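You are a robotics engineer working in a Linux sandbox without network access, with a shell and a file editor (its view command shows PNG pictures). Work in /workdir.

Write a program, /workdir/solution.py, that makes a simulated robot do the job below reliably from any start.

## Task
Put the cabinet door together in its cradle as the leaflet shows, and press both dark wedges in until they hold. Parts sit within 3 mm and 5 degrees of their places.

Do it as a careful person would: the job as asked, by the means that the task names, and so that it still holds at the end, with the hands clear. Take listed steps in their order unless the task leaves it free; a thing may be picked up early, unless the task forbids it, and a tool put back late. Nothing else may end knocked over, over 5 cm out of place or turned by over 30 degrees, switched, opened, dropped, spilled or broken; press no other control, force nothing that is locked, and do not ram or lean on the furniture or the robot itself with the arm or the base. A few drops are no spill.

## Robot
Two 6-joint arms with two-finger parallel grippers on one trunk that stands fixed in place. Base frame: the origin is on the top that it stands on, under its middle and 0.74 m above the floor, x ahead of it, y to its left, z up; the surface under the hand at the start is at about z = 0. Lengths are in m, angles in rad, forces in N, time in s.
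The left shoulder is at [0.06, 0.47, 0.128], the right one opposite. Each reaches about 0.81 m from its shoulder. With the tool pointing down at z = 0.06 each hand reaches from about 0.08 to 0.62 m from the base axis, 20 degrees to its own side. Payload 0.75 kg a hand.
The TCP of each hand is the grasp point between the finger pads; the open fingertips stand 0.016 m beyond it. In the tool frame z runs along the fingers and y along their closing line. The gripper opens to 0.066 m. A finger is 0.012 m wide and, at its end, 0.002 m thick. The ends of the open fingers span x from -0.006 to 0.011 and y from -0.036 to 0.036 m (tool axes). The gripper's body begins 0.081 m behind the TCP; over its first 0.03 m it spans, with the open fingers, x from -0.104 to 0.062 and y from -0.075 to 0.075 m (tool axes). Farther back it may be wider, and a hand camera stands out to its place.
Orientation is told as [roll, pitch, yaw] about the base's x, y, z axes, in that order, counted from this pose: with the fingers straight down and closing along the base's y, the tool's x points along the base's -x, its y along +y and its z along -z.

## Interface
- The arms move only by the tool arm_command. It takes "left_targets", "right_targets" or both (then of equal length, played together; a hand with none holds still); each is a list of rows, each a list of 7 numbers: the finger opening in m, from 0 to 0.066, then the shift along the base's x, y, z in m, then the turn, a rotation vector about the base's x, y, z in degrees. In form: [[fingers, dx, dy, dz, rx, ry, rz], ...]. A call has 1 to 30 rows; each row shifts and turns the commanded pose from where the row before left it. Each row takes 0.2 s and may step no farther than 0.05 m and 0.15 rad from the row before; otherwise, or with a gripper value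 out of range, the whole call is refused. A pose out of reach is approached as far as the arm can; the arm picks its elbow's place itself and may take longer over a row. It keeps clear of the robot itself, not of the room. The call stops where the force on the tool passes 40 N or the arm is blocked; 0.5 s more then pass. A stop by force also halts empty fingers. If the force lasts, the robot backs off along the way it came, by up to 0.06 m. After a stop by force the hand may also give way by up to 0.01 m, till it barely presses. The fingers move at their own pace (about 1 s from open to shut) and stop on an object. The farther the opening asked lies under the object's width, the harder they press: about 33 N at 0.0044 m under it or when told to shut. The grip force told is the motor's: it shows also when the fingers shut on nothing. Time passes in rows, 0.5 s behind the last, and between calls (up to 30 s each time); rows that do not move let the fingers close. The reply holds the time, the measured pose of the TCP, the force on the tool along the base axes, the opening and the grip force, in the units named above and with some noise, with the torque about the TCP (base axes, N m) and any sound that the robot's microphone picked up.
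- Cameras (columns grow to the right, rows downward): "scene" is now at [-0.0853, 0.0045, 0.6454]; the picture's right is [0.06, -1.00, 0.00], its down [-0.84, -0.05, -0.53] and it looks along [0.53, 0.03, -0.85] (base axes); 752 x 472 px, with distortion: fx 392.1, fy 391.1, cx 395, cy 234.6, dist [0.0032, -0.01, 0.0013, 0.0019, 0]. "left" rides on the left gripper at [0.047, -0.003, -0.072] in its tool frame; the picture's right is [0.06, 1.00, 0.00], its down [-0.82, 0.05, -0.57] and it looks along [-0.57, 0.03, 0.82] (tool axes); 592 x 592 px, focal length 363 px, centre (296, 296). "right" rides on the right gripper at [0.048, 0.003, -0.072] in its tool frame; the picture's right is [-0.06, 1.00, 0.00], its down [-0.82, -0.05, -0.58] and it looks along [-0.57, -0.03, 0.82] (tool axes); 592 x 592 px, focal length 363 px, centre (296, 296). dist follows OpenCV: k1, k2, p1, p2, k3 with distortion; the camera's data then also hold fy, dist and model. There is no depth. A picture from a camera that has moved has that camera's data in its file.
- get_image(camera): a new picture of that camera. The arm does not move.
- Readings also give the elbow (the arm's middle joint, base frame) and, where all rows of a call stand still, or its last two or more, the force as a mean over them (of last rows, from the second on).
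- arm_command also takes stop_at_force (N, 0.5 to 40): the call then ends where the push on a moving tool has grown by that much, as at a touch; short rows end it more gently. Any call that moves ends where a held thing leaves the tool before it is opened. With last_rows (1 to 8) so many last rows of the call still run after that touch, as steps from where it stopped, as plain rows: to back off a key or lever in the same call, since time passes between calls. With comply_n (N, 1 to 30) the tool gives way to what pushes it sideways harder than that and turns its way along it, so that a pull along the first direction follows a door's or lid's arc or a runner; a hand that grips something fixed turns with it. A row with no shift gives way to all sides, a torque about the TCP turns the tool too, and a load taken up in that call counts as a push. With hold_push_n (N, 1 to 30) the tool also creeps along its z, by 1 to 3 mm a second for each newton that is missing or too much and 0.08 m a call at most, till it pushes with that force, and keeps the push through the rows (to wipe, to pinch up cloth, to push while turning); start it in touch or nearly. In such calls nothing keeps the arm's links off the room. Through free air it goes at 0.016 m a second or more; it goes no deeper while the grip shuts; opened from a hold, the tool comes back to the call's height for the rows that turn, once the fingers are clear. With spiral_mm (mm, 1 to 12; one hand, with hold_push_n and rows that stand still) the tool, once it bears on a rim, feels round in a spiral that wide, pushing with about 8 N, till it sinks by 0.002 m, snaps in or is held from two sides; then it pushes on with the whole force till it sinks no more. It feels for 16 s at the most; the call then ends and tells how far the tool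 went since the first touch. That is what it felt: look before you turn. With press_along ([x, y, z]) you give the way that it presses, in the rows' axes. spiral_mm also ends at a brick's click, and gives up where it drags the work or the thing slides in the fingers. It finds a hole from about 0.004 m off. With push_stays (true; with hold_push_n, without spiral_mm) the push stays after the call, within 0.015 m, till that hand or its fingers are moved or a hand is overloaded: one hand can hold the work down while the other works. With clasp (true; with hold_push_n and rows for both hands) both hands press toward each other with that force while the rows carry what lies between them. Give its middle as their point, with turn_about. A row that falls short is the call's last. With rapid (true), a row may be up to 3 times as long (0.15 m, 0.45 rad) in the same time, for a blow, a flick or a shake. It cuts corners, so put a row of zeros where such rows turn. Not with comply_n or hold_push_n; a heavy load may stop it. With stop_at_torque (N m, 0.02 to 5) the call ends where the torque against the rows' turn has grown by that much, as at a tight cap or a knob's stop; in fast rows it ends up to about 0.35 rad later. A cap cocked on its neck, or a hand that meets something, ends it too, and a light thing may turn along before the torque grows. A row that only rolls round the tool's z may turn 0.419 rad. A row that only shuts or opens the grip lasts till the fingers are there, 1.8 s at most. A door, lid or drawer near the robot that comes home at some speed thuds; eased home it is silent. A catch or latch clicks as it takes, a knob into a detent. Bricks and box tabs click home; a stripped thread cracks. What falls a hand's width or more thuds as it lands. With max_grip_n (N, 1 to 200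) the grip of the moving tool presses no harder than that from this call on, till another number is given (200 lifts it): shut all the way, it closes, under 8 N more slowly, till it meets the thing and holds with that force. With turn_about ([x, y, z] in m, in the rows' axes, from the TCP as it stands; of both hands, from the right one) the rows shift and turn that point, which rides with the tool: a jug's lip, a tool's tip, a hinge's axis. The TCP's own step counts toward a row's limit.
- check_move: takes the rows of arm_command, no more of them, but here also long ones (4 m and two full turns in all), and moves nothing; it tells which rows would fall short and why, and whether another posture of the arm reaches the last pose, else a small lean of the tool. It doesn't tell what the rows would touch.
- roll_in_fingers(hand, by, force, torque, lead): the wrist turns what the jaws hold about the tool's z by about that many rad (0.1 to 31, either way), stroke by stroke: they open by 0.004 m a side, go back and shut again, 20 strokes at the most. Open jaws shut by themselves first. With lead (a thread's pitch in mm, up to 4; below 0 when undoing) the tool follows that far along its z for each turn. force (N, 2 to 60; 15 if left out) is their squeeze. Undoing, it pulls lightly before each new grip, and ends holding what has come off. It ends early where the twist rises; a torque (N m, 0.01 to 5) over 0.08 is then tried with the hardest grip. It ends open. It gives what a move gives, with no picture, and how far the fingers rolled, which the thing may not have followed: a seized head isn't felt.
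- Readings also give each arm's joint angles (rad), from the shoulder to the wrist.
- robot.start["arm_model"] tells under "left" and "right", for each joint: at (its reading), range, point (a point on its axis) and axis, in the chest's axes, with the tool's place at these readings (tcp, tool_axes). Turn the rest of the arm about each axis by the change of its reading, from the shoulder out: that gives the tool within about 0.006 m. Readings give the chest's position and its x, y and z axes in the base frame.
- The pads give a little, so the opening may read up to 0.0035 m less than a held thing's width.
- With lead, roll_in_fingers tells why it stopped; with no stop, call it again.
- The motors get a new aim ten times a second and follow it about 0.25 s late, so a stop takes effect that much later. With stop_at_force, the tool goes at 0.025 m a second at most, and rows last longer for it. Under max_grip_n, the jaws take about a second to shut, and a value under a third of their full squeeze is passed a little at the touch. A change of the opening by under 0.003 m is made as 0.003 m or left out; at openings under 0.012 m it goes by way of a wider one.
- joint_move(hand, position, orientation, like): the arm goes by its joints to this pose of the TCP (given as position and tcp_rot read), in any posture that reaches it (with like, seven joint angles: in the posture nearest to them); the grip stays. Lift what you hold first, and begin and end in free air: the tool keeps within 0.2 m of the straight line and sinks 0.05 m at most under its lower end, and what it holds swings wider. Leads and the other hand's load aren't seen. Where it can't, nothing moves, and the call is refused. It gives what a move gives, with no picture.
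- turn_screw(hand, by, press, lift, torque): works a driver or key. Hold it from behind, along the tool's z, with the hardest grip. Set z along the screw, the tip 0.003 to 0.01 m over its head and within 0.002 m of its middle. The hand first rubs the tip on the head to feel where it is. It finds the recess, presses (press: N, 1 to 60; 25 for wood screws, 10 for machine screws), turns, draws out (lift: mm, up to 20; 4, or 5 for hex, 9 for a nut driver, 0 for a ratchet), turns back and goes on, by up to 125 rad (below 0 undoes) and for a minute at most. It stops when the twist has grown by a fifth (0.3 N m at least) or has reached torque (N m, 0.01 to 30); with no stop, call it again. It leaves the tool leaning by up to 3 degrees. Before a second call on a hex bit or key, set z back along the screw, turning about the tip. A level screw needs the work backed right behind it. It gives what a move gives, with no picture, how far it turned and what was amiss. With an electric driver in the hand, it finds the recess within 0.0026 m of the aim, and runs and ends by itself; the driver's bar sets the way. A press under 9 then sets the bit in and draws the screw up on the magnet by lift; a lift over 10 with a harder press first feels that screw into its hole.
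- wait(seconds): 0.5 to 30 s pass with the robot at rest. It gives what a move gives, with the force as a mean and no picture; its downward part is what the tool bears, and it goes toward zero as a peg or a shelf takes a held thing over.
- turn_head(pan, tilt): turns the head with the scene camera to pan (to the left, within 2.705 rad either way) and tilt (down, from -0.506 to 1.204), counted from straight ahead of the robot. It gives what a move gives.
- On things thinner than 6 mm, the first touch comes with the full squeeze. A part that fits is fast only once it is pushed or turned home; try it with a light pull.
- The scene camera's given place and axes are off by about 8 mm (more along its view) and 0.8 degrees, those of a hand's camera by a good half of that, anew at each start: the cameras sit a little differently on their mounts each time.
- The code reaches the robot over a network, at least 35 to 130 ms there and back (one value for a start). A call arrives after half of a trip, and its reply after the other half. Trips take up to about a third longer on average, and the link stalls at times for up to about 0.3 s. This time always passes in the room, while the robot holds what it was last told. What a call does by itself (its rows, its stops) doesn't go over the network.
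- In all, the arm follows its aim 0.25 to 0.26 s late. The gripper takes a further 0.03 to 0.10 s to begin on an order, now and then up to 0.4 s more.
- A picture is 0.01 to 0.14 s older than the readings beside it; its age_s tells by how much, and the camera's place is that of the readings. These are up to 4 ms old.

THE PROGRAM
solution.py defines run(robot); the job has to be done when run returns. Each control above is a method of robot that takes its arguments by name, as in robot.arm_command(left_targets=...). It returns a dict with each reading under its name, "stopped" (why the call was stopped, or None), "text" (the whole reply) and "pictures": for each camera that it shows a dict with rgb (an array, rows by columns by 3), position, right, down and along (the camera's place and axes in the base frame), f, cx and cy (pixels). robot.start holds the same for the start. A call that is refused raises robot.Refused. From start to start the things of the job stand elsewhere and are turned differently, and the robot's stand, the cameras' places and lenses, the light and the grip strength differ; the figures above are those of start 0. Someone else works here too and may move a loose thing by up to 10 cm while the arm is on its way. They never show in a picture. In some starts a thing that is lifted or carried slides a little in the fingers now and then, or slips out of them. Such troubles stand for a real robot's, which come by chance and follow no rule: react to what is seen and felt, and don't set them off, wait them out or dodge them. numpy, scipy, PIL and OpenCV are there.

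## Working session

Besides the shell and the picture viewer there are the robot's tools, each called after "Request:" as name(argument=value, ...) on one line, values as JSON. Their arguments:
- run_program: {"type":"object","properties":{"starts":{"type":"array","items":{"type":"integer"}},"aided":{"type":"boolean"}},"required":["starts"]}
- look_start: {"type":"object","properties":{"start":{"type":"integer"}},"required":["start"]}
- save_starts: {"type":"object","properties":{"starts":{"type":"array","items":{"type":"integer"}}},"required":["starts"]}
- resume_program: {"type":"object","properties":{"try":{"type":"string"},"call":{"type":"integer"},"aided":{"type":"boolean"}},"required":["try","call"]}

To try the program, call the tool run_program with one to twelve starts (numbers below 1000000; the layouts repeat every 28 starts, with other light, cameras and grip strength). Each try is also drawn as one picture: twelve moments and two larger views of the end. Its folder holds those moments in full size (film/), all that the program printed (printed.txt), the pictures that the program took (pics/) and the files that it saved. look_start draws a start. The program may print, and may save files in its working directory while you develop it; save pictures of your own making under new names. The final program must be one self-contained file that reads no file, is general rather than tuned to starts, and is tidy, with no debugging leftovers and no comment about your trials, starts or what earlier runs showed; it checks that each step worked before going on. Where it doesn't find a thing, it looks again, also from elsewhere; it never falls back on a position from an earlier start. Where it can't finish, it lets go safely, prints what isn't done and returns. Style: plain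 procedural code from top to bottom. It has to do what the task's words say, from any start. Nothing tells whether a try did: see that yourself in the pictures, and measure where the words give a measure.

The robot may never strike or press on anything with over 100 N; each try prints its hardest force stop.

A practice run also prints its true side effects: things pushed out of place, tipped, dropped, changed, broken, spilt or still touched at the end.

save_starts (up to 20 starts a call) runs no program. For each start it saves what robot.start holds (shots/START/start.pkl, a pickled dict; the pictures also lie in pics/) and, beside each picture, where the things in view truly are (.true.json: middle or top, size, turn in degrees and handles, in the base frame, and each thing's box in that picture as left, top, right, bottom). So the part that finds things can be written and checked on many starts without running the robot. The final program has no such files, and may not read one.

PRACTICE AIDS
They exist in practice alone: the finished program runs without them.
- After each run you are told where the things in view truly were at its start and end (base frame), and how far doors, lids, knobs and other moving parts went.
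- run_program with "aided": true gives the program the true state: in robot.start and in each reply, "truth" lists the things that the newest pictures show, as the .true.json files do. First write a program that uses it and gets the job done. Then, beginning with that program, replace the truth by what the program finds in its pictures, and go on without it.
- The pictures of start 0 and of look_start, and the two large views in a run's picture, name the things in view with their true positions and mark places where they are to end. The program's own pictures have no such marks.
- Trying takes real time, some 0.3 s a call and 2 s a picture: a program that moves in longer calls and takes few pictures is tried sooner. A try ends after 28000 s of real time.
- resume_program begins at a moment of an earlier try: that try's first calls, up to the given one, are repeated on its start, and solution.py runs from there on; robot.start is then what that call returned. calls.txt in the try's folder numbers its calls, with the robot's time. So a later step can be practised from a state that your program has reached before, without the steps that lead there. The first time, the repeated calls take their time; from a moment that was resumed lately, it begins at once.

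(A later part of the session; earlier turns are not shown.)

```bash
cd /workdir && cat src/a_base.py src/b_kin.py src/c_shapes.py
```

```text
"""Puts the cabinet door together in its cradle and presses the two wedges in.

The cradle and the racks are found first. Every later picture is fitted to
their edges, which calibrates both arms as the work goes on. Each part is then
found, picked up, measured in the hand, handed over where that gives a better
hold, steered into its place and checked there.

Poses are 4 x 4 matrices in the base frame. A part's own axes are x through
its thickness, y along the door and z upward, as it sits in the finished door.
"""
import itertools

import cv2
import numpy as np
from scipy.spatial import ConvexHull
from scipy.spatial.transform import Rotation

HANDS = ("left", "right")
OTHER = {"left": "right", "right": "left"}
OPEN = 0.066


# ---------------------------------------------------------------- poses

def rotation(vector):
    return cv2.Rodrigues(np.asarray(vector, float))[0]


def pose(axes=np.eye(3), place=(0, 0, 0)):
    """A pose, or an array of poses for an array of axes."""
    result = np.zeros(np.shape(axes)[:-2] + (4, 4))
    result[..., :3, :3], result[..., :3, 3], result[..., 3, 3] = axes, place, 1
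    return result


def shift(x=0.0, y=0.0, z=0.0):
    return pose(place=(x, y, z))


def turn(x=0.0, y=0.0, z=0.0):
    return pose(rotation((x, y, z)))


def inverse(frame):
    return pose(frame[:3, :3].T, -frame[:3, :3].T @ frame[:3, 3])


def apply(frame, points):
    return np.asarray(points) @ frame[:3, :3].T + frame[:3, 3]


def nudged(frame, change):
    """The frame shifted by change[:3] and turned about its origin by change[3:]."""
    return pose(rotation(change[3:]) @ frame[:3, :3], frame[:3, 3] + change[:3])


def difference(goal, frame):
    """The change that nudges frame onto goal."""
    spin = Rotation.from_matrix(goal[:3, :3] @ frame[:3, :3].T).as_rotvec()
    return np.r_[goal[:3, 3] - frame[:3, 3], spin]


def length(vector):
    return float(np.linalg.norm(vector))


def unit(vector):
    return np.asarray(vector, float) / length(vector)


def spread_of(place, angle):
    """Covariance of a pose that is known to so many metres and radians."""
    return np.diag(np.r_[np.ones(3) * place, np.ones(3) * angle] ** 2)


def carried_to(origin, point):
    """Maps a small change of a body, told at origin, to the same change told at point."""
    result = np.eye(6)
    result[:3, 3:] = np.cross(np.eye(3), point - origin).T
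    return result


# ---------------------------------------------------------------- arms

SIDE = {"left": -1.0, "right": 1.0}
SHOULDER = {"left": np.array([0.06, 0.47, 0.128]), "right": np.array([0.06, -0.47, 0.128])}
UPPER_ARM = np.array([0.06, 0.0, 0.3])
FOREARM, WRIST = 0.3, 0.1997
JOINT_AXIS = (2, 1, 1, 2, 1, 2)
LOWEST = np.array([-2.95, -1.7, 0.42, -2.95, -1.75, -2.95])
HIGHEST = np.array([2.95, 1.15, 3.0, 2.95, 2.12, 2.95])
TOOL_DOWN = np.diag([-1.0, 1.0, -1.0])

# An arm's errors: its base (shift, turn), its six joint zeros, its camera's mount (shift, turn).
ERROR_SPREAD = np.r_[[0.010] * 3, [0.015] * 3, 0.01, 0.012, 0.012, 0.045, 0.035, 0.045,
                     [0.005] * 3, [0.008] * 3]
NO_ERRORS = np.zeros(18)


def about(axis, angles):
    """Rotations about one of the three axes, for an array of angles."""
    result = np.zeros(np.shape(angles) + (3, 3))
    i, j = (axis + 1) % 3, (axis + 2) % 3
    result[..., axis, axis] = 1
    result[..., i, i] = result[..., j, j] = np.cos(angles)
    result[..., j, i] = np.sin(angles)
    result[..., i, j] = -np.sin(angles)
    return result


def links(hand, joints, errors):
    """Axes and origins of the six links; the last one has its origin at the TCP."""
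    joints = np.asarray(joints) + errors[6:12]
    axes = rotation(errors[3:6])
    origin = SHOULDER[hand] + errors[:3] + np.zeros(joints.shape[:-1] + (3,))
    all_axes, origins = [], []
    for k, axis in enumerate(JOINT_AXIS):
        if k == 2:
            origin = origin + axes @ UPPER_ARM
        if k in (3, 5):
            origin = origin + axes[..., 2] * (FOREARM if k == 3 else WRIST)
        axes = axes @ about(axis, joints[..., k] * (SIDE[hand] if axis == 2 else 1))
        all_axes.append(axes)
        origins.append(origin)
    return all_axes, origins


def tool_pose(hand, joints, errors):
    axes, origins = links(hand, joints, errors)
    return pose(axes[5], origins[5])


def postures(hand, tools, errors):
    """Joint readings for an array of tool poses, with the wrist either way round; NaN if none."""
    base = rotation(errors[3:6])
    wrist = (tools[..., :3, 3] - WRIST * tools[..., :3, 2] - SHOULDER[hand] - errors[:3]) @ base
    upper, lean = length(UPPER_ARM), np.arctan2(UPPER_ARM[0], UPPER_ARM[2])
    reach = np.linalg.norm(wrist, axis=-1)
    reach = np.where((reach < upper + FOREARM - 0.004) & (reach > 0.1), reach, np.nan)
    waist = np.arctan2(wrist[..., 1], wrist[..., 0])
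    rise = (np.arctan2(np.hypot(wrist[..., 0], wrist[..., 1]), wrist[..., 2])
            - np.arccos((upper ** 2 + reach ** 2 - FOREARM ** 2) / (2 * upper * reach)))
    bend = np.arccos((reach ** 2 - upper ** 2 - FOREARM ** 2) / (2 * upper * FOREARM))
    rest = np.swapaxes(base @ about(2, waist) @ about(1, rise + bend), -1, -2) @ tools[..., :3, :3]
    result = []
    for way in (1, -1):
        joints = np.stack([
            SIDE[hand] * waist, rise - lean, bend + lean,
            SIDE[hand] * np.arctan2(way * rest[..., 1, 2], way * rest[..., 0, 2]),
            way * np.arccos(np.clip(rest[..., 2, 2], -1, 1)),
            SIDE[hand] * np.arctan2(way * rest[..., 2, 1], -way * rest[..., 2, 0])], -1) - errors[6:12]
        joints[~((joints > LOWEST) & (joints < HIGHEST)).all(-1)] = np.nan
        result.append(joints)
    return np.array(result)


def joint_slopes(hand, axes, origins, point):
    """How a frame at this point of the hand shifts and turns with each joint."""
    lines = np.array([axes[k][:, axis] * (SIDE[hand] if axis == 2 else 1) for k, axis in enumerate(JOINT_AXIS)])
    return np.c_[np.cross(lines, point - np.array(origins)), lines].T


def camera_model(arm, joints):
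    """The hand camera's pose at these readings, and how it changes with the arm's errors."""
    hand, errors = arm["hand"], arm["errors"]
    axes, origins = links(hand, joints, errors)
    camera = pose(axes[5], origins[5]) @ nudged(arm["mount"], errors[12:])
    slope = np.zeros((6, 18))
    slope[:, :6] = carried_to(origins[0], camera[:3, 3])
    slope[:, 6:12] = joint_slopes(hand, axes, origins, camera[:3, 3])
    slope[:3, 12:15] = slope[3:, 15:] = axes[5]
    return camera, slope


def calibrate(arm):
    """Fits the arm's errors to all the camera poses that its pictures have given."""
    for round_ in range(5):
        weight = np.diag(ERROR_SPREAD ** -2.0)
        pull = -weight @ arm["errors"]
        for joints, seen, trust in arm["sightings"]:
            camera, slope = camera_model(arm, joints)
            miss = difference(seen, camera)
            trust = trust / (1 + (miss @ trust @ miss / 60 if round_ > 1 else 0))
            weight += slope.T @ trust @ slope
            pull += slope.T @ trust @ miss
        arm["doubt"] = np.linalg.inv(weight)
        arm["errors"] = arm["errors"] + arm["doubt"] @ pull


# ---------------------------------------------------------------- shapes

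UNKNOWN, TABLE, GREY, WOOD, RED, BROWN, WHITE, PAPER, ROBOT = range(9)
TABLE_AREA = np.array([[-0.12, -0.57], [0.74, 0.59]])

PITCH = 0.15            # from one mortise to the next
STILE_TOP = 0.057       # of the lower stile
RAIL_BODY, RAIL_END = 0.06, 0.104
RAIL_HEIGHT = STILE_TOP + RAIL_BODY
PANEL_HEIGHT = 0.116
UPPER_HEIGHT = RAIL_HEIGHT + RAIL_BODY + 0.0225
DOOR_TOP = UPPER_HEIGHT + 0.0225
WEDGE_END, WEDGE_HEAD, WEDGE_THICKNESS = 0.024, 0.012, 0.0074
RAILS = ("rail", "end rail", "middle rail")


def on_table(points, margin=0.0):
    return ((points[:, :2] > TABLE_AREA[0] + margin) & (points[:, :2] < TABLE_AREA[1] - margin)).all(1)


def box(x0, x1, y0, y1, z0, z1):
    """Corners of a box given in millimetres."""
    return np.unique([[x, y, z] for x in (x0, x1) for y in (y0, y1) for z in (z0, z1)], axis=0) / 1000


def block(x, y, z0, z1):
    return box(-x, x, -y, y, z0, z1)


def slotted(x, y, z0, z1, slot, ends, floor=None):
    """A bar along y with slots through it, between pairs of ends, and perhaps a groove."""
    ends = [-y, *ends, y]
    return ([box(-x, -slot, -y, y, z0, z1), box(slot, x, -y, y, z0, z1)]
            + [box(-slot, slot, a, b, *(floor or (z0, z1))) for a, b in zip(ends[::2], ends[1::2])])


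def drum(radius, z0, z1, x=0.0):
    angles = (np.arange(8) + 0.5) * np.pi / 4
    return np.array([[x + radius * np.cos(a), radius * np.sin(a), z]
                     for a in angles for z in (z0, z1)]) / 1000


def solid_of(solids, material, dots=()):
    """What the ray caster needs of a union of convex solids."""
    planes = [np.unique(np.round(ConvexHull(solid).equations, 6) + 0.0, axis=0) for solid in solids]
    most = max(map(len, planes))
    corners = np.vstack(solids)
    return {"solids": solids, "material": material, "dots": np.reshape(dots, (-1, 3)) / 1000,
            "planes": np.array([np.vstack([p] + [p[:1]] * (most - len(p))) for p in planes]),
            "low": corners.min(0), "high": corners.max(0),
            "boxes": np.array([[solid.min(0), solid.max(0)] for solid in solids])}


def within(shape, points, margin=0.0):
    planes = shape["planes"]
    return ((np.einsum("sfk,pk->psf", planes[..., :3], points) + planes[..., 3]).max(2) < margin).any(1)


def shape_of(solids, material, dots=()):
    """A solid with points along its edges, for fitting, and over its skin, for finding."""
    shape = solid_of(solids, material, dots)
    points, ways = [], []
    for solid, planes in zip(solids, shape["planes"]):
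        planes = np.unique(planes, axis=0)
        on = np.abs(solid @ planes[:, :3].T + planes[:, 3]) < 3e-6
        for i, j in zip(*np.triu_indices(len(solid), 1)):
            span = length(solid[i] - solid[j])
            if (on[i] & on[j]).sum() >= 2 and span > 0.003:
                count = max(2, round(min(span, np.sqrt(span * 0.03)) / 0.002))
                steps = 0.0008 + (span - 0.0016) * (np.arange(count) + 0.5) / count
                way = (solid[i] - solid[j]) / span
                points.append(solid[j] + steps[:, None] * way)
                ways.append(np.tile(way, (count, 1)))
    points, ways = np.vstack(points), np.vstack(ways)
    across = np.cross(ways, [0.53, 0.31, 0.79])
    across /= np.linalg.norm(across, axis=1)[:, None]
    buried = sum(within(shape, points + 1e-4 * (np.cos(a) * across + np.sin(a) * np.cross(ways, across)))
                 for a in (np.arange(48) + 0.37) * np.pi / 24)
    true_edge = (np.abs(buried - 24) > 1.5) & (buried < 47)
    ring = np.array([[np.cos(a), np.sin(a), 0] for a in np.arange(10) * np.pi / 5])
    shape["points"] = np.vstack([points[true_edge]] + [dot + 0.0038 * ring for dot in shape["dots"]])
    shape["ways"] = np.vstack([ways[true_edge]] + [np.cross([0, 0, 1], ring)] * len(shape["dots"]))
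    rim = 0.004 + 0.1 * np.median(shape["high"] - shape["low"])
    cloud = np.random.default_rng(0).uniform(shape["low"] - rim, shape["high"] + rim, (12000, 3))
    shape["skin"] = cloud[within(shape, cloud) & ~within(shape, cloud, -0.004)][:120]
    shape["halo"] = cloud[within(shape, cloud, rim) & ~within(shape, cloud, 0.003)][:120]
    return shape


def rail_solids(core):
    """A rail whose wood between the two lips spans core; the rest is groove."""
    tenons = [np.vstack([block(3.75, 13.5, 60 * end, 101.2 * end), block(1.85, 11.6, 104 * end, 104 * end)])
              for end in (-1, 1)]
    lips = [box(4 * face, 10 * face, -22.5, 22.5, -60, 60) for face in (-1, 1)]
    return lips + [box(-4, 4, *core, -60, 60)] + tenons


def make_shapes():
    mortises = [middle + side for middle in (-150, 0, 150) for side in (-13.75, 13.75)]
    cradle = [box(-36, -10, -220, 220, 0, 36), box(10, 36, -220, 220, 0, 36), block(10, 200, 0, 12),
              box(-10, 10, 200, 220, 0, 36), box(-10, 10, -220, -200, 0, 36)]
    rail_rack = slotted(25, 105, 0, 46.4, 4.1, [m + s for m in (-75, 0, 75) for s in (-14, 14)])
    panel_rack = slotted(75, 55, 0, 49, 61, [-40.3, -23.7, 23.7, 40.3])
    panel = [np.vstack([block(3.4, 56.5, -64, 64), block(0.6, 60.5, -68, 68)]),
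             np.vstack([block(3.4, 49.2, -56.7, 56.7), block(8, 32.5, -40, 40)])]
    leaflet = np.vstack([block(96, 210, 0, 0), box(60, 66, -210, 210, 265, 265)])
    return {
        "cradle": shape_of(cradle, GREY, [(x, y, 36) for x in (-24, 24) for y in (-190, 0, 190)]),
        "lower stile": shape_of(slotted(10, 200, 12, 57, 4, mortises, (12, 48)), WOOD),
        "rail rack": shape_of([solid[:, [1, 0, 2]] for solid in rail_rack], WOOD),
        "panel rack": shape_of([solid[:, [1, 0, 2]] for solid in panel_rack], WOOD),
        "wedge block": shape_of([block(17, 45, 0, 21)], WOOD),
        "leaflet": shape_of([leaflet], PAPER),
        "racks": shape_of([block(10, 200, 36, 57), box(-85, 125, 275, 325, 0, 46),
                           box(-5, 105, -405, -255, 0, 49), box(-82, -48, -355, -265, 0, 21)], WOOD),
        "rail": shape_of(rail_solids((-22.5, 22.5)), WOOD),
        "end rail": shape_of(rail_solids((-22.5, 13.5)), WOOD),
        "middle rail": shape_of(rail_solids((-13.5, 13.5)), WOOD),
        "panel": shape_of(panel, RED),
        "upper stile": shape_of(slotted(10, 200, -22.5, 22.5, 4, [-174.3, *mortises[1:5], 174.3],
                                        (-13.5, 22.5)), WOOD),
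        "wedge": shape_of([np.vstack([block(3.7, 6, 24, 24), block(3.7, 3, -24, -24)])], BROWN),
        "finger": solid_of([np.vstack([box(2, 8, -0.5, 3, 17, 17), box(-26, 28, 4, 25, -46, -53),
                                       box(-21, 22, 4, 26, -76, -76)])], ROBOT),
        "gripper": solid_of([box(-22, 23, -76, 76, -101, -74), box(-39, 23, -20, 20, -136, -74),
                             box(39, 63, -11, 11, -93, -72), box(-130, -39, -24, 28, -140, -92)], ROBOT),
        "wrist": solid_of([block(26, 28, -25, 66)], ROBOT),
        "forearm": solid_of([block(30, 45, -35, 90), block(20, 22, 90, 190), block(27, 35, 190, 320)], ROBOT),
        "upper arm": solid_of([block(32, 55, -35, 70), block(20, 22, 70, 310),
                               box(-20, 90, -45, 45, 268, 332)], ROBOT),
        "arm base": solid_of([drum(112, 0, 12), drum(62, 0, 150), box(-230, 0, -60, 60, 0, 70)], ROBOT),
        "pole": solid_of([drum(50, 0, 45), block(35, 30, 45, 130),
                          np.vstack([block(22, 20, 130, 130), box(-170, -120, -20, 20, 420, 420)])], ROBOT),
        "head": solid_of([box(-200, -40, -80, 80, 440, 720)], ROBOT),
        "foot": solid_of([drum(60, 0, 55)], ROBOT),         # the robot won't let a hand come nearer to the pole's foot
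        "plinth": solid_of([drum(112, 0, 78)], ROBOT),      # nor to its own arm's base
    }


SHAPES = make_shapes()

# The jig: where its racks are first looked for beside the cradle, and where they hold the panels and wedges.
CRADLE = {"cradle": (0, 0), "lower stile": (0, 0)}
RACKS = {"rail rack": (0.02, 0.30), "panel rack": (0.05, -0.33), "wedge block": (-0.065, -0.31)}
JIG = {**CRADLE, **RACKS}
STOCK = {"panel 1": ("panel rack", (-0.031, 0, 0.074)), "panel 2": ("panel rack", (0.033, 0, 0.074)),
         "wedge 1": ("wedge block", (0, 0.022, 0.028)), "wedge 2": ("wedge block", (0, -0.022, 0.028))}
POLE = [(SHAPES["pole"], pose())]


def base_of(arm):
    return SHAPES["arm base"], shift(*SHOULDER[arm["hand"]][:2] + arm["errors"][:2])


def hand_bodies(tool, opening):
    finger = shift(y=opening / 2)
    return [(SHAPES["finger"], tool @ finger), (SHAPES["finger"], tool @ np.diag([1, -1, 1, 1]) @ finger),
            (SHAPES["gripper"], tool)]


def arm_bodies(arm, joints=None):
    """The arm, as it stands now or in the given posture, as shapes with their poses."""
    axes, origins = links(arm["hand"], arm["joints"] if joints is None else joints, arm["errors"])
    limbs = [(SHAPES[name], pose(axes[k], origins[k])) for name, k in (("wrist", 4), ("forearm", 2), ("upper arm", 1))]
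    return hand_bodies(pose(axes[5], origins[5]), arm["width"]) + limbs + [base_of(arm)]
```

```bash
cd /workdir && cat src/e_plan.py src/g_find.py
```

```text
# ---------------------------------------------------------------- room to move

# Balls that cover the arm, as x, y, z and radius in millimetres in each link's frame.
FINGER_BALLS = np.array([
    (3, 1, 15, 1.5), (7, 1, 15, 1.5), (0, 2.5, 8, 2.5), (9, 2.5, 8, 2.5), (-2, 4, 0, 3.7), (10, 4, 0, 3.7),
    (-5, 6, -10, 5.5), (12, 6, -10, 5.5), (-9, 8.5, -22, 7.5), (14, 8.5, -22, 7.5), (-13, 11, -35, 10),
    (16, 11, -35, 10), (-14, 14, -50, 13), (15, 14, -50, 13), (-10, 15, -66, 13), (10, 15, -66, 13)]) / 1000
PALM_BALLS = np.array(
    [(x, y, -88, 16) for x in (-10, 10) for y in (-64, -42, -20, 0, 20, 42, 64)]
    + [(51, 0, -82, 15), (32, 0, -85, 9), (-8, 0, -118, 32), (-60, 0, -125, 24), (-85, 2, -120, 30),
       (-108, 2, -112, 28)]) / 1000
LINK_BALLS = {1: np.array([(0, 0, z, 28) for z in (120, 165, 210, 255)] + [(20, 0, 300, 45)]) / 1000,
              2: np.array([(0, 0, z, r) for z, r in ((0, 52), (50, 50), (95, 40), (135, 28), (170, 28),
                                                     (205, 38), (245, 38))]) / 1000,
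              4: np.array([(0, 0, 0, 42), (0, 0, 40, 32)]) / 1000}
LEVERS = np.array([0.6, 0.6, 0.5, 0.25, 0.3, 0.15])
PARKED = np.array([0.0, -0.6, 1.6, 0.0, 1.9, 0.0])
ROOM = 0.022


def hand_balls(opening):
    finger = FINGER_BALLS + [0, opening / 2, 0, 0]
    return np.vstack([finger, finger * [1, -1, 1, 1], PALM_BALLS])


def gaps_to(bodies, centres, radii):
    """For each row of balls, their least distance from the bodies; at most about ROOM."""
    points, sizes = centres.reshape(-1, 3), np.broadcast_to(radii, centres.shape[:-1]).ravel()
    gaps = np.full(len(points), ROOM + 0.01)
    for shape, frame in bodies:
        local = (points - frame[:3, 3]) @ frame[:3, :3]
        near = np.nonzero(np.maximum(shape["low"] - local, local - shape["high"]).max(1) - sizes < gaps)[0]
        if len(near):
            local = local[near]
            outside = np.maximum(shape["boxes"][:, 0] - local[:, None], local[:, None] - shape["boxes"][:, 1])
            to_box = np.linalg.norm(np.maximum(outside, 0), axis=2) + np.minimum(outside.max(2), 0)
            planes = shape["planes"]
            to_planes = (np.tensordot(local, planes[..., :3], (1, 2)) + planes[..., 3]).max(2)
            gaps[near] = np.minimum(gaps[near], np.maximum(to_box, to_planes).min(1) - sizes[near])
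    return gaps.reshape(centres.shape[:-1]).min(-1)


def placed_balls(axes, origin, balls):
    return balls[:, :3] @ np.swapaxes(axes, -1, -2) + origin[..., None, :]


def room_for(arm, joints, bodies, opening, load=None, floor=0.0):
    """The least clearance of the arm and its load, from the bodies and from itself, in each posture."""
    axes, origins = links(arm["hand"], np.reshape(joints, (-1, 6)), arm["errors"])
    own = hand_balls(opening) if load is None else np.vstack([hand_balls(opening), load])
    hand = placed_balls(axes[5], origins[5], own)
    limbs = np.concatenate([placed_balls(axes[k], origins[k], balls) for k, balls in LINK_BALLS.items()], 1)
    sizes = np.vstack(list(LINK_BALLS.values()))[:, 3]
    outer, outer_sizes = np.concatenate([hand, limbs[:, 5:]], 1), np.r_[own[:, 3], sizes[5:]]
    trunk = POLE + [(SHAPES["head"], pose()), (SHAPES["foot"], pose())]
    inner = np.linalg.norm(hand[:, :, None] - limbs[:, None, :-2], axis=3) - own[:, 3, None] - sizes[:-2]
    return np.min([gaps_to(bodies + trunk, outer, outer_sizes), gaps_to(bodies, limbs[:, :5], sizes[:5]),
                   gaps_to([base_of(arm), (SHAPES["plinth"], base_of(arm)[1])], outer, outer_sizes + 0.012),
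                   (outer[..., 2] - outer_sizes).min(1) - floor, inner.min((1, 2)) + 0.015], 0)


def load_balls(shape, grip):
    points = apply(grip, np.vstack([shape["skin"][:70], shape["points"][::len(shape["points"]) // 40 + 1]]))
    return np.c_[points, np.full(len(points), 0.002)]


def outreach(joints):
    """How far the wrist is ahead of the waist's axis. Near that axis the robot may choose to swing the waist round."""
    return (UPPER_ARM[0] * np.cos(joints[..., 1]) + UPPER_ARM[2] * np.sin(joints[..., 1])
            + FOREARM * np.sin(joints[..., 1] + joints[..., 2]))


def route(start, goal, room, spare, rng):
    """Postures that lead from start to goal with room to spare, or None. room(postures) tells the clearance."""
    ends = np.array([start, goal])
    at_ends = np.minimum(room(ends), spare) - 0.002
    lowest = np.r_[LOWEST[:2], 0.75, LOWEST[3:]]        # the elbow stays well bent

    def passable(one, two):
        path = np.linspace(one, two, 2 + int(np.abs(two - one) @ LEVERS / 0.025))
        if outreach(path).min() < min(0.08, outreach(ends).min() - 0.001):
            return False
        need = np.minimum((at_ends + 3.6 * spare * np.abs(path[:, None] - ends) @ LEVERS).min(1), spare)
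        return all((room(path[part]) >= need[part]).all() for part in (np.s_[2::5], np.s_[:]) if len(path[part]))

    trees, path = [[(start, None)], [(goal, None)]], [start, goal] if passable(start, goal) else None
    for attempt in range(900):
        if path:
            break
        grown, other = trees[attempt % 2], trees[1 - attempt % 2]
        aim = rng.uniform(np.maximum(ends.min(0) - 0.9, lowest), np.minimum(ends.max(0) + 0.9, HIGHEST))
        if attempt % 6 < 2:
            aim = grown[rng.integers(len(grown))][0] - rng.uniform(0, 0.4, 6) * [0, 1, 1, 0, 0, 0]
        parent = min(grown, key=lambda node: length((node[0] - aim) * LEVERS))
        stride = min(1.0, rng.uniform(0.04, 0.3) / (length((aim - parent[0]) * LEVERS) + 1e-9))
        node = (np.clip(parent[0] + stride * (aim - parent[0]), np.minimum(lowest, parent[0]), HIGHEST), parent)
        if not passable(parent[0], node[0]):
            continue
        grown.append(node)
        twin = min(other, key=lambda near: length((near[0] - node[0]) * LEVERS))
        if passable(node[0], twin[0]):
            path = []
            for branch in (twin, node) if attempt % 2 else (node, twin):
                path.reverse()
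                while branch:
                    path.append(branch[0])
                    branch = branch[1]
    if not path:
        return None
    short, at = [], 0
    while at < len(path) - 1:
        at = next(k for k in range(len(path) - 1, at, -1) if k == at + 1 or passable(path[at], path[k]))
        short.append(path[at])
    return short


def strain(joints):
    """A cost for postures near a stretched or folded elbow, a straight wrist or a joint's end."""
    return (4 * np.maximum(np.abs(joints[..., 2] - 1.6) - 0.85, 0) + 4 * np.maximum(0.45 - np.abs(joints[..., 4]), 0)
            + 2 * np.maximum(0.25 - np.minimum(joints - LOWEST, HIGHEST - joints), 0).sum(-1)
            + 0.05 * np.abs(joints[..., 3]))


def reachable(arm, tools):
    """For chains of tool poses (chains, poses, 4, 4): which of them the arm can follow, its joints, their strain."""
    joints = postures(arm["hand"], tools, arm["errors"])
    smooth = (np.abs(np.diff(joints, axis=2)) < 0.9).all((2, 3)) & np.isfinite(joints).all((2, 3))
    smooth &= ((np.abs(joints[..., 4]) > 0.15) & (joints[..., 2] > 0.6) & (outreach(joints) > 0.08)).all(2)
    way, chain = np.nonzero(smooth)
    return chain, joints[way, chain], strain(joints[way, chain]).max(1, initial=0)


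# ---------------------------------------------------------------- grasps

PINCH = np.array([0.003, 0.0, 0.008])       # the middle of the pads, in the tool's frame
FINGERTIP = np.array([0.005, 0.0, 0.017])
BACK_OFF = 0.045
SLACK = 0.01            # how much wider than a part the fingers must be able to open

# Per kind: the axis that the fingers close along, the width there, and the places to pinch, in millimetres.
PINCHES = {
    "rail": [(0, 20, [(0, y, z) for y in (-12, 0, 12) for z in range(-48, 49, 16)]),
             (1, 45, [(x, 0, z) for x in (-4, 0, 4) for z in range(-48, 49, 16)]),
             (1, 27, [(x, 0, z) for x in (-1.5, 1.5) for z in (-76, 76)])],
    "panel": [(0, 16, [(0, y, z) for y in (-20, -10, 0, 10, 20) for z in range(-28, 29, 14)])],
    "upper stile": [(0, 20, [(0, y, z) for y in (-24, -12, 0, 12, 24) for z in (-12, 0, 8, 14, 18)]),
                    (2, 45, [(x, y, 0) for x in (-1, 1) for y in (-20, -8, 8, 20)])],
    "wedge": [(0, 7.4, [(0, y, z) for y in (-6, -3, 0, 3, 6) for z in (-14, 0, 8, 14, 17, 19)]),
              (1, 9.5, [(x, 0, z) for x in (-6.5, 0, 6.5) for z in (-12, 2, 14)])],
}
OFF_CENTRE = {"rail": 6, "panel": 15, "upper stile": 30, "wedge": 6}        # cost for each metre
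HALF_TURNS = [pose(), turn(z=np.pi), turn(y=np.pi), turn(x=np.pi)]
SYMMETRIES = {"rail": HALF_TURNS, "middle rail": HALF_TURNS, "end rail": HALF_TURNS[::2], "panel": HALF_TURNS,
              "upper stile": HALF_TURNS[:2], "wedge": HALF_TURNS[:2]}


def make_grasps(kind):
    """Tool poses in the part's frame that hold it, with their widths and a cost for an unsure hold."""
    tools, widths, costs = [], [], []
    shape = SHAPES[kind]
    for axis, width, pinches in PINCHES[kind]:
        closing, first = np.eye(3)[axis], np.eye(3)[(axis + 1) % 3]
        for pinch in np.array(pinches) / 1000:
            for angle in np.radians(np.arange(0, 360, 7.5 if kind == "wedge" else 15)):
                along = rotation(closing * angle) @ first
                shallow = max(0.0, 0.008 - np.delete(shape["high"] - np.abs(pinch), axis).min())
                for line in (closing, -closing):
                    axes = np.array([np.cross(line, along), line, along]).T
                    tools.append(pose(axes, pinch - axes @ PINCH))
                    widths.append(width / 1000)
                    costs.append(length(pinch[:2] if kind == "upper stile" else pinch)
                                 * OFF_CENTRE[kind] + 100 * shallow + (width == 27))
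    tools, widths, costs = np.array(tools), np.array(widths), np.array(costs)
    clear = np.zeros(len(tools), bool)
    for width in np.unique(widths):
        balls, these = hand_balls(width + SLACK), tools[widths == width]
        clear[widths == width] = gaps_to([(shape, pose())], placed_balls(these[:, :3, :3], these[:, :3, 3], balls),
                                         balls[:, 3]) > 0.0032
    return tools[clear], widths[clear], costs[clear]


GRASPS = {kind: make_grasps(kind) for kind in PINCHES}
GRASPS["end rail"] = GRASPS["middle rail"] = GRASPS["rail"]


def hands_apart(tools, width, tool, other_width):
    """Clearance between hands at these poses and one more hand, as the first come in and shut and it lets go."""
    gaps = []
    for back, slack, other_back, other_slack in ((BACK_OFF, 0.016, 0, 0), (0.02, 0.016, 0, 0), (0, 0.016, 0, 0),
                                                 (0, 0, 0, 0), (0, 0, 0, 0.012), (0, 0, 0.02, 0.012)):
        moved, balls = tools @ shift(z=-back), hand_balls(min(OPEN, width + slack))
        gaps.append(gaps_to(hand_bodies(tool @ shift(z=-other_back), other_width + other_slack),
                            placed_balls(moved[:, :3, :3], moved[:, :3, 3], balls), balls[:, 3]))
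    return np.min(gaps, 0)

# ---------------------------------------------------------------- finding the work

ABOVE_ALL, ABOVE_PARTS = 0.27, 0.12         # how high the hands keep while things are not yet found
LOOSE = {"leaflet": "leaflet", "upper stile": "upper stile", "rail 1": "rail", "rail 2": "rail", "rail 3": "rail"}


def lens_of(view):
    return {key: view[key] for key in ("focus", "centre", "size")}


def begin(robot):
    job = {"robot": robot, "rng": np.random.default_rng(0), "things": {}, "arms": {}, "floor": ABOVE_ALL,
           "pressed": None, "scene": None, "table": {camera: [] for camera in ("scene", *HANDS)},
           "scene lens": lens_of(view_of(robot.start["pictures"]["scene"]))}
    for hand in HANDS:
        view = view_of(robot.start["pictures"][hand])
        arm = {"hand": hand, "errors": NO_ERRORS, "doubt": np.diag(ERROR_SPREAD ** 2), "sightings": [],
               "opening": OPEN, "held": None, "lens": lens_of(view), "failed": []}
        read_arm(arm, robot.start)
        arm["mount"] = inverse(tool_of(arm)) @ view["pose"]
        arm["lead"] = sag(arm, arm["joints"])
        arm["aim"] = arm["joints"] + arm["lead"]
        job["arms"][hand] = arm
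    return job


def stock_of(rack, frame):
    """The panels or wedges that belong in this rack, with their poses there."""
    return {name: frame @ shift(*offset) for name, (holder, offset) in STOCK.items() if holder == rack}


def jig_things(frame):
    """The cradle at this pose, with its racks and what stands in them."""
    things = {name: {"kind": name, "pose": frame @ shift(*offset), "state": "fixed"} for name, offset in JIG.items()}
    for rack in RACKS:
        for name, place in stock_of(rack, things[rack]["pose"]).items():
            things[name] = {"kind": name.split()[0], "pose": place, "state": "loose"}
    return things


def fit_jig(job, view, frame, count):
    """Fits a view to the first count things of the jig. Gives how well they match, and the camera's pose in the jig."""
    bodies = bodies_of({"things": jig_things(frame)})
    fixed, stock = bodies[:count], bodies[len(JIG):] * (count == len(JIG))
    found = {"pose": view["pose"]}
    for doubt in (spread_of(0.012, 0.025), spread_of(0.004, 0.008)):
        found = fit_camera(view, fixed, stock, found["pose"], doubt, job["rng"])
    for _ in range(4 if found["support"] > 0.6 else 0):
        doubt = np.linalg.inv(found["weight"] / 20 + np.linalg.inv(spread_of(0.01, 0.02)))
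        found = fit_camera(view, fixed, stock, found["pose"], doubt, job["rng"])
    return found["support"] * (found["count"] > 30 * count), inverse(frame) @ found["pose"]


def gone(job, name, view):
    """Whether the bare table shows where this thing should be."""
    thing = job["things"][name]
    points = apply(thing["pose"], SHAPES[thing["kind"]]["skin"])
    points = points[showing(view, points, bodies_of(job, name))]
    return len(points) > 30 and (off_colour(view, colours_at(view, project(view, points)[0]), TABLE) <= 0).mean() > 0.3


def find_jig(job):
    """Takes the arms aside and finds the cradle with the scene camera, and the racks if they stand beside it."""
    for arm in job["arms"].values():
        bend = max(0.9 - arm["joints"][2], 0)
        if arm["joints"][1] > PARKED[1]:
            swing(job, arm, arm["joints"] + [0, -0.3 - 0.55 * bend, bend, 0, -0.45 * bend, 0])
    for arm in job["arms"].values():
        park(job, arm)
    for names, (pan, tilt) in itertools.product((JIG, CRADLE), ((0, 1.0), (0.1, 0.92), (-0.1, 1.08), (0, 0.96))):
        call(job, "turn_head", pan=pan, tilt=tilt)
        view, = pictures(job, "scene")
        fits = [fit_jig(job, view, frame, len(names)) for kind in ("cradle", "racks")
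                for frame, _ in likely_poses([view], SHAPES[kind], [], True, 3, job["rng"])]
        support, camera = max(fits, key=lambda fit: fit[0], default=(0, None))
        if support > 0.6:
            break
    else:
        raise RuntimeError("the cradle can't be found")
    told = view["pose"] @ inverse(camera)
    job["jig"] = pose(about(2, np.arctan2(told[1, 0], told[0, 0])), (told[0, 3], told[1, 3], 0))
    view["pose"] = job["jig"] @ camera
    job["scene"] = view["pose"], spread_of(0.001, 0.002)
    things = job["things"] = jig_things(job["jig"])
    for rack in RACKS:
        if rack not in names or gone(job, rack, view):
            for name in (rack, *stock_of(rack, pose())):
                things[name]["state"] = "lost"
    things.update({name: {"kind": kind, "state": "lost"} for name, kind in LOOSE.items()})
    for thing in things.values():
        thing.update(misses=0, moves=0, tries=0, pushes=0, puts=0, fast=False, tumbled=False)
    return True


def jig_points(job):
    """Points on the tops of the cradle and the racks."""
    tops = []
    for name in fixtures(job):
        points = skin_of(job["things"][name])[:10]
        tops.append(np.c_[points[:, :2], np.full(10, SHAPES[name]["high"][2] + 0.001)])
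    return np.vstack(tops)


def survey(job):
    """Calibrates each arm from a number of viewpoints, then finds the loose things in those pictures."""
    views = pictures(job, "scene")
    for arm in job["arms"].values():
        def news(view, joints):
            slope = camera_model(arm, joints)[1]
            unsure = np.linalg.solve(spread_of(0.001, 0.003), slope @ arm["doubt"] @ slope.T)
            return 0.08 * np.linalg.slogdet(np.eye(6) + unsure)[1]

        for attempt in range(14):
            if len(arm["sightings"]) < 6 or attempt < 2:
                views += look_at(job, arm, jig_points(job), (0.36, 0.55), news)
        park(job, arm)
        if len(arm["sightings"]) < 6:
            raise RuntimeError(f"the {arm['hand']} hand's camera doesn't make out the cradle")
    search(job, [view for view in views if view.get("fitted")])
    return True


def in_slot(thing):
    """Whether the part stands in the slot that it was meant for."""
    if "seat" not in thing:
        return False
    change = difference(inverse(thing["seat"]) @ thing["pose"], pose())
    return (length(change[:2]) < 0.006 and -0.004 < change[2] < FITS[thing["kind"]]["rims"][0] - 0.002
            and length(change[3:]) < 0.25)


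def recall(job, name, views):
    """Looks for a lost thing in the slot that it was meant for and where it last stood. Gives True if it is there."""
    thing = job["things"][name]
    shape, others = SHAPES[thing["kind"]], bodies_of(job, name)
    guesses = [thing["pose"]] if "pose" in thing else []
    if "seat" in thing and any(np.allclose(seat, thing["seat"]) for seat in seats_for(job, thing["kind"])):
        guesses = [thing["seat"] @ shift(z=height) for height in (0, *FITS[thing["kind"]]["rims"])] + guesses
    for guess in guesses:
        chosen = clearest([view for view in views if view.get("fitted")], (shape, guess), others, 3)
        found = {"pose": guess, "support": 0}
        for doubt in (spread_of(0.004, 0.03), spread_of(0.001, 0.01)) if chosen else ():
            found = fit_body(chosen, shape, others, found["pose"], doubt, job["rng"])
        there = {**thing, "pose": found["pose"]}
        sunk = "seat" in thing and astray(there) < 0.01 and height_of(there).mean() < -0.004
        adrift = thing["kind"] == "wedge" and not in_slot(there) and not resting(shape, found["pose"][None], others)[0]
        if found["support"] > 0.6 and not sunk and not adrift:
            thing["pose"] = found["pose"]
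            puzzling = thing["kind"] == "wedge" and thing["misses"] > 1
            thing["state"] = "placed" if in_slot(thing) and not puzzling else "loose"
            return True
    return False


def search(job, views):
    """Looks round, from more and more places, until all lost things are found."""
    rng = job["rng"]
    spots = np.c_[rng.uniform(TABLE_AREA[0] + 0.1, TABLE_AREA[1] - 0.08, (60, 2)), np.full(60, 0.01)]
    for attempt in range(14):
        hint = None
        for name, thing in sorted(job["things"].items(), key=lambda item: item[0] != "leaflet"):
            if thing["state"] != "lost" or recall(job, name, views):
                continue
            kind = LOOSE.get(name, thing["kind"])
            shape, card = SHAPES[kind], kind == "leaflet"
            found = find(views, shape, bodies_of(job), rng, card or name in RACKS)
            support, score = (found["support"], found["score"]) if found else (0, 0)
            if support < (0.3 if card else 0.55) or support + score < (0.7 if card else 1.38):
                hint = found and apply(found["pose"], shape["skin"][:40])
                break
            if "pose" in thing and length(found["pose"][:3, 3] - thing["pose"][:3, 3]) > 0.015:
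                thing["misses"] = 0
            thing.update(kind=kind, pose=found["pose"], state="loose")
            thing["tumbled"] |= found["pose"][2, 2] < 0.9
            for part, place in stock_of(name, found["pose"]).items():
                if job["things"][part]["state"] == "lost":
                    job["things"][part]["pose"] = place
        else:
            job["floor"] = 0.0
            return
        job["floor"] = ABOVE_ALL if card else ABOVE_PARTS
        if hint is None or attempt % 3 == 2:
            seen = sum(showing(view, spots, bodies_of(job)) for view in views) + rng.random(len(spots))
            hint = spots[seen.argmin()] + rng.normal(size=(30, 3)) * [0.05, 0.05, 0]
        arm = job["arms"]["left" if hint[:, 1].mean() + rng.normal() * 0.1 > 0 else "right"]
        views = views + look_at(job, arm, hint, (0.22, 0.45), new_angle(views, hint.mean(0)))
        park(job, arm)
    raise RuntimeError(f"the {thing['kind']} can't be found")


def new_angle(views, point):
    """A liking for viewpoints from which the point has not been seen yet."""
    ways = np.array([unit(view["pose"][:3, 3] - point) for view in views])
    return lambda view, joints: min(np.linalg.norm(ways - unit(view["pose"][:3, 3] - point), axis=1).min(), 0.8)


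def lose(job, name):
    job["things"][name]["state"] = "lost"
    raise RuntimeError(f"the {job['things'][name]['kind']} is not where it was")


def check_loose(job):
    """Sees with the scene camera whether the things still are where they were. If not, finds them and gives True."""
    for arm in job["arms"].values():
        park(job, arm)
    view, = pictures(job, "scene")
    for name, thing in job["things"].items():
        if thing["state"] in ("loose", "placed") and thing["kind"] != "wedge" and gone(job, name, view):
            thing["state"] = "lost"
    lost = [thing for thing in job["things"].values() if thing["state"] == "lost"]
    if lost:
        search(job, [view] + look_round(job, lost[0]))
    return bool(lost)


def look_round(job, thing):
    """A picture from each hand of the place round a lost thing."""
    job["floor"] = ABOVE_ALL if thing["kind"] == "leaflet" else ABOVE_PARTS
    around = thing["pose"][:3, 3] * [1, 1, 0] + job["rng"].normal(size=(40, 3)) * [0.08, 0.08, 0]
    if thing["kind"] == "wedge":
        around[::2] = skin_of(thing)[::2]
    views = []
    for arm in job["arms"].values():
        views += look_at(job, arm, around, (0.25, 0.45), lambda view, joints: 0)
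        park(job, arm)
    return views
```

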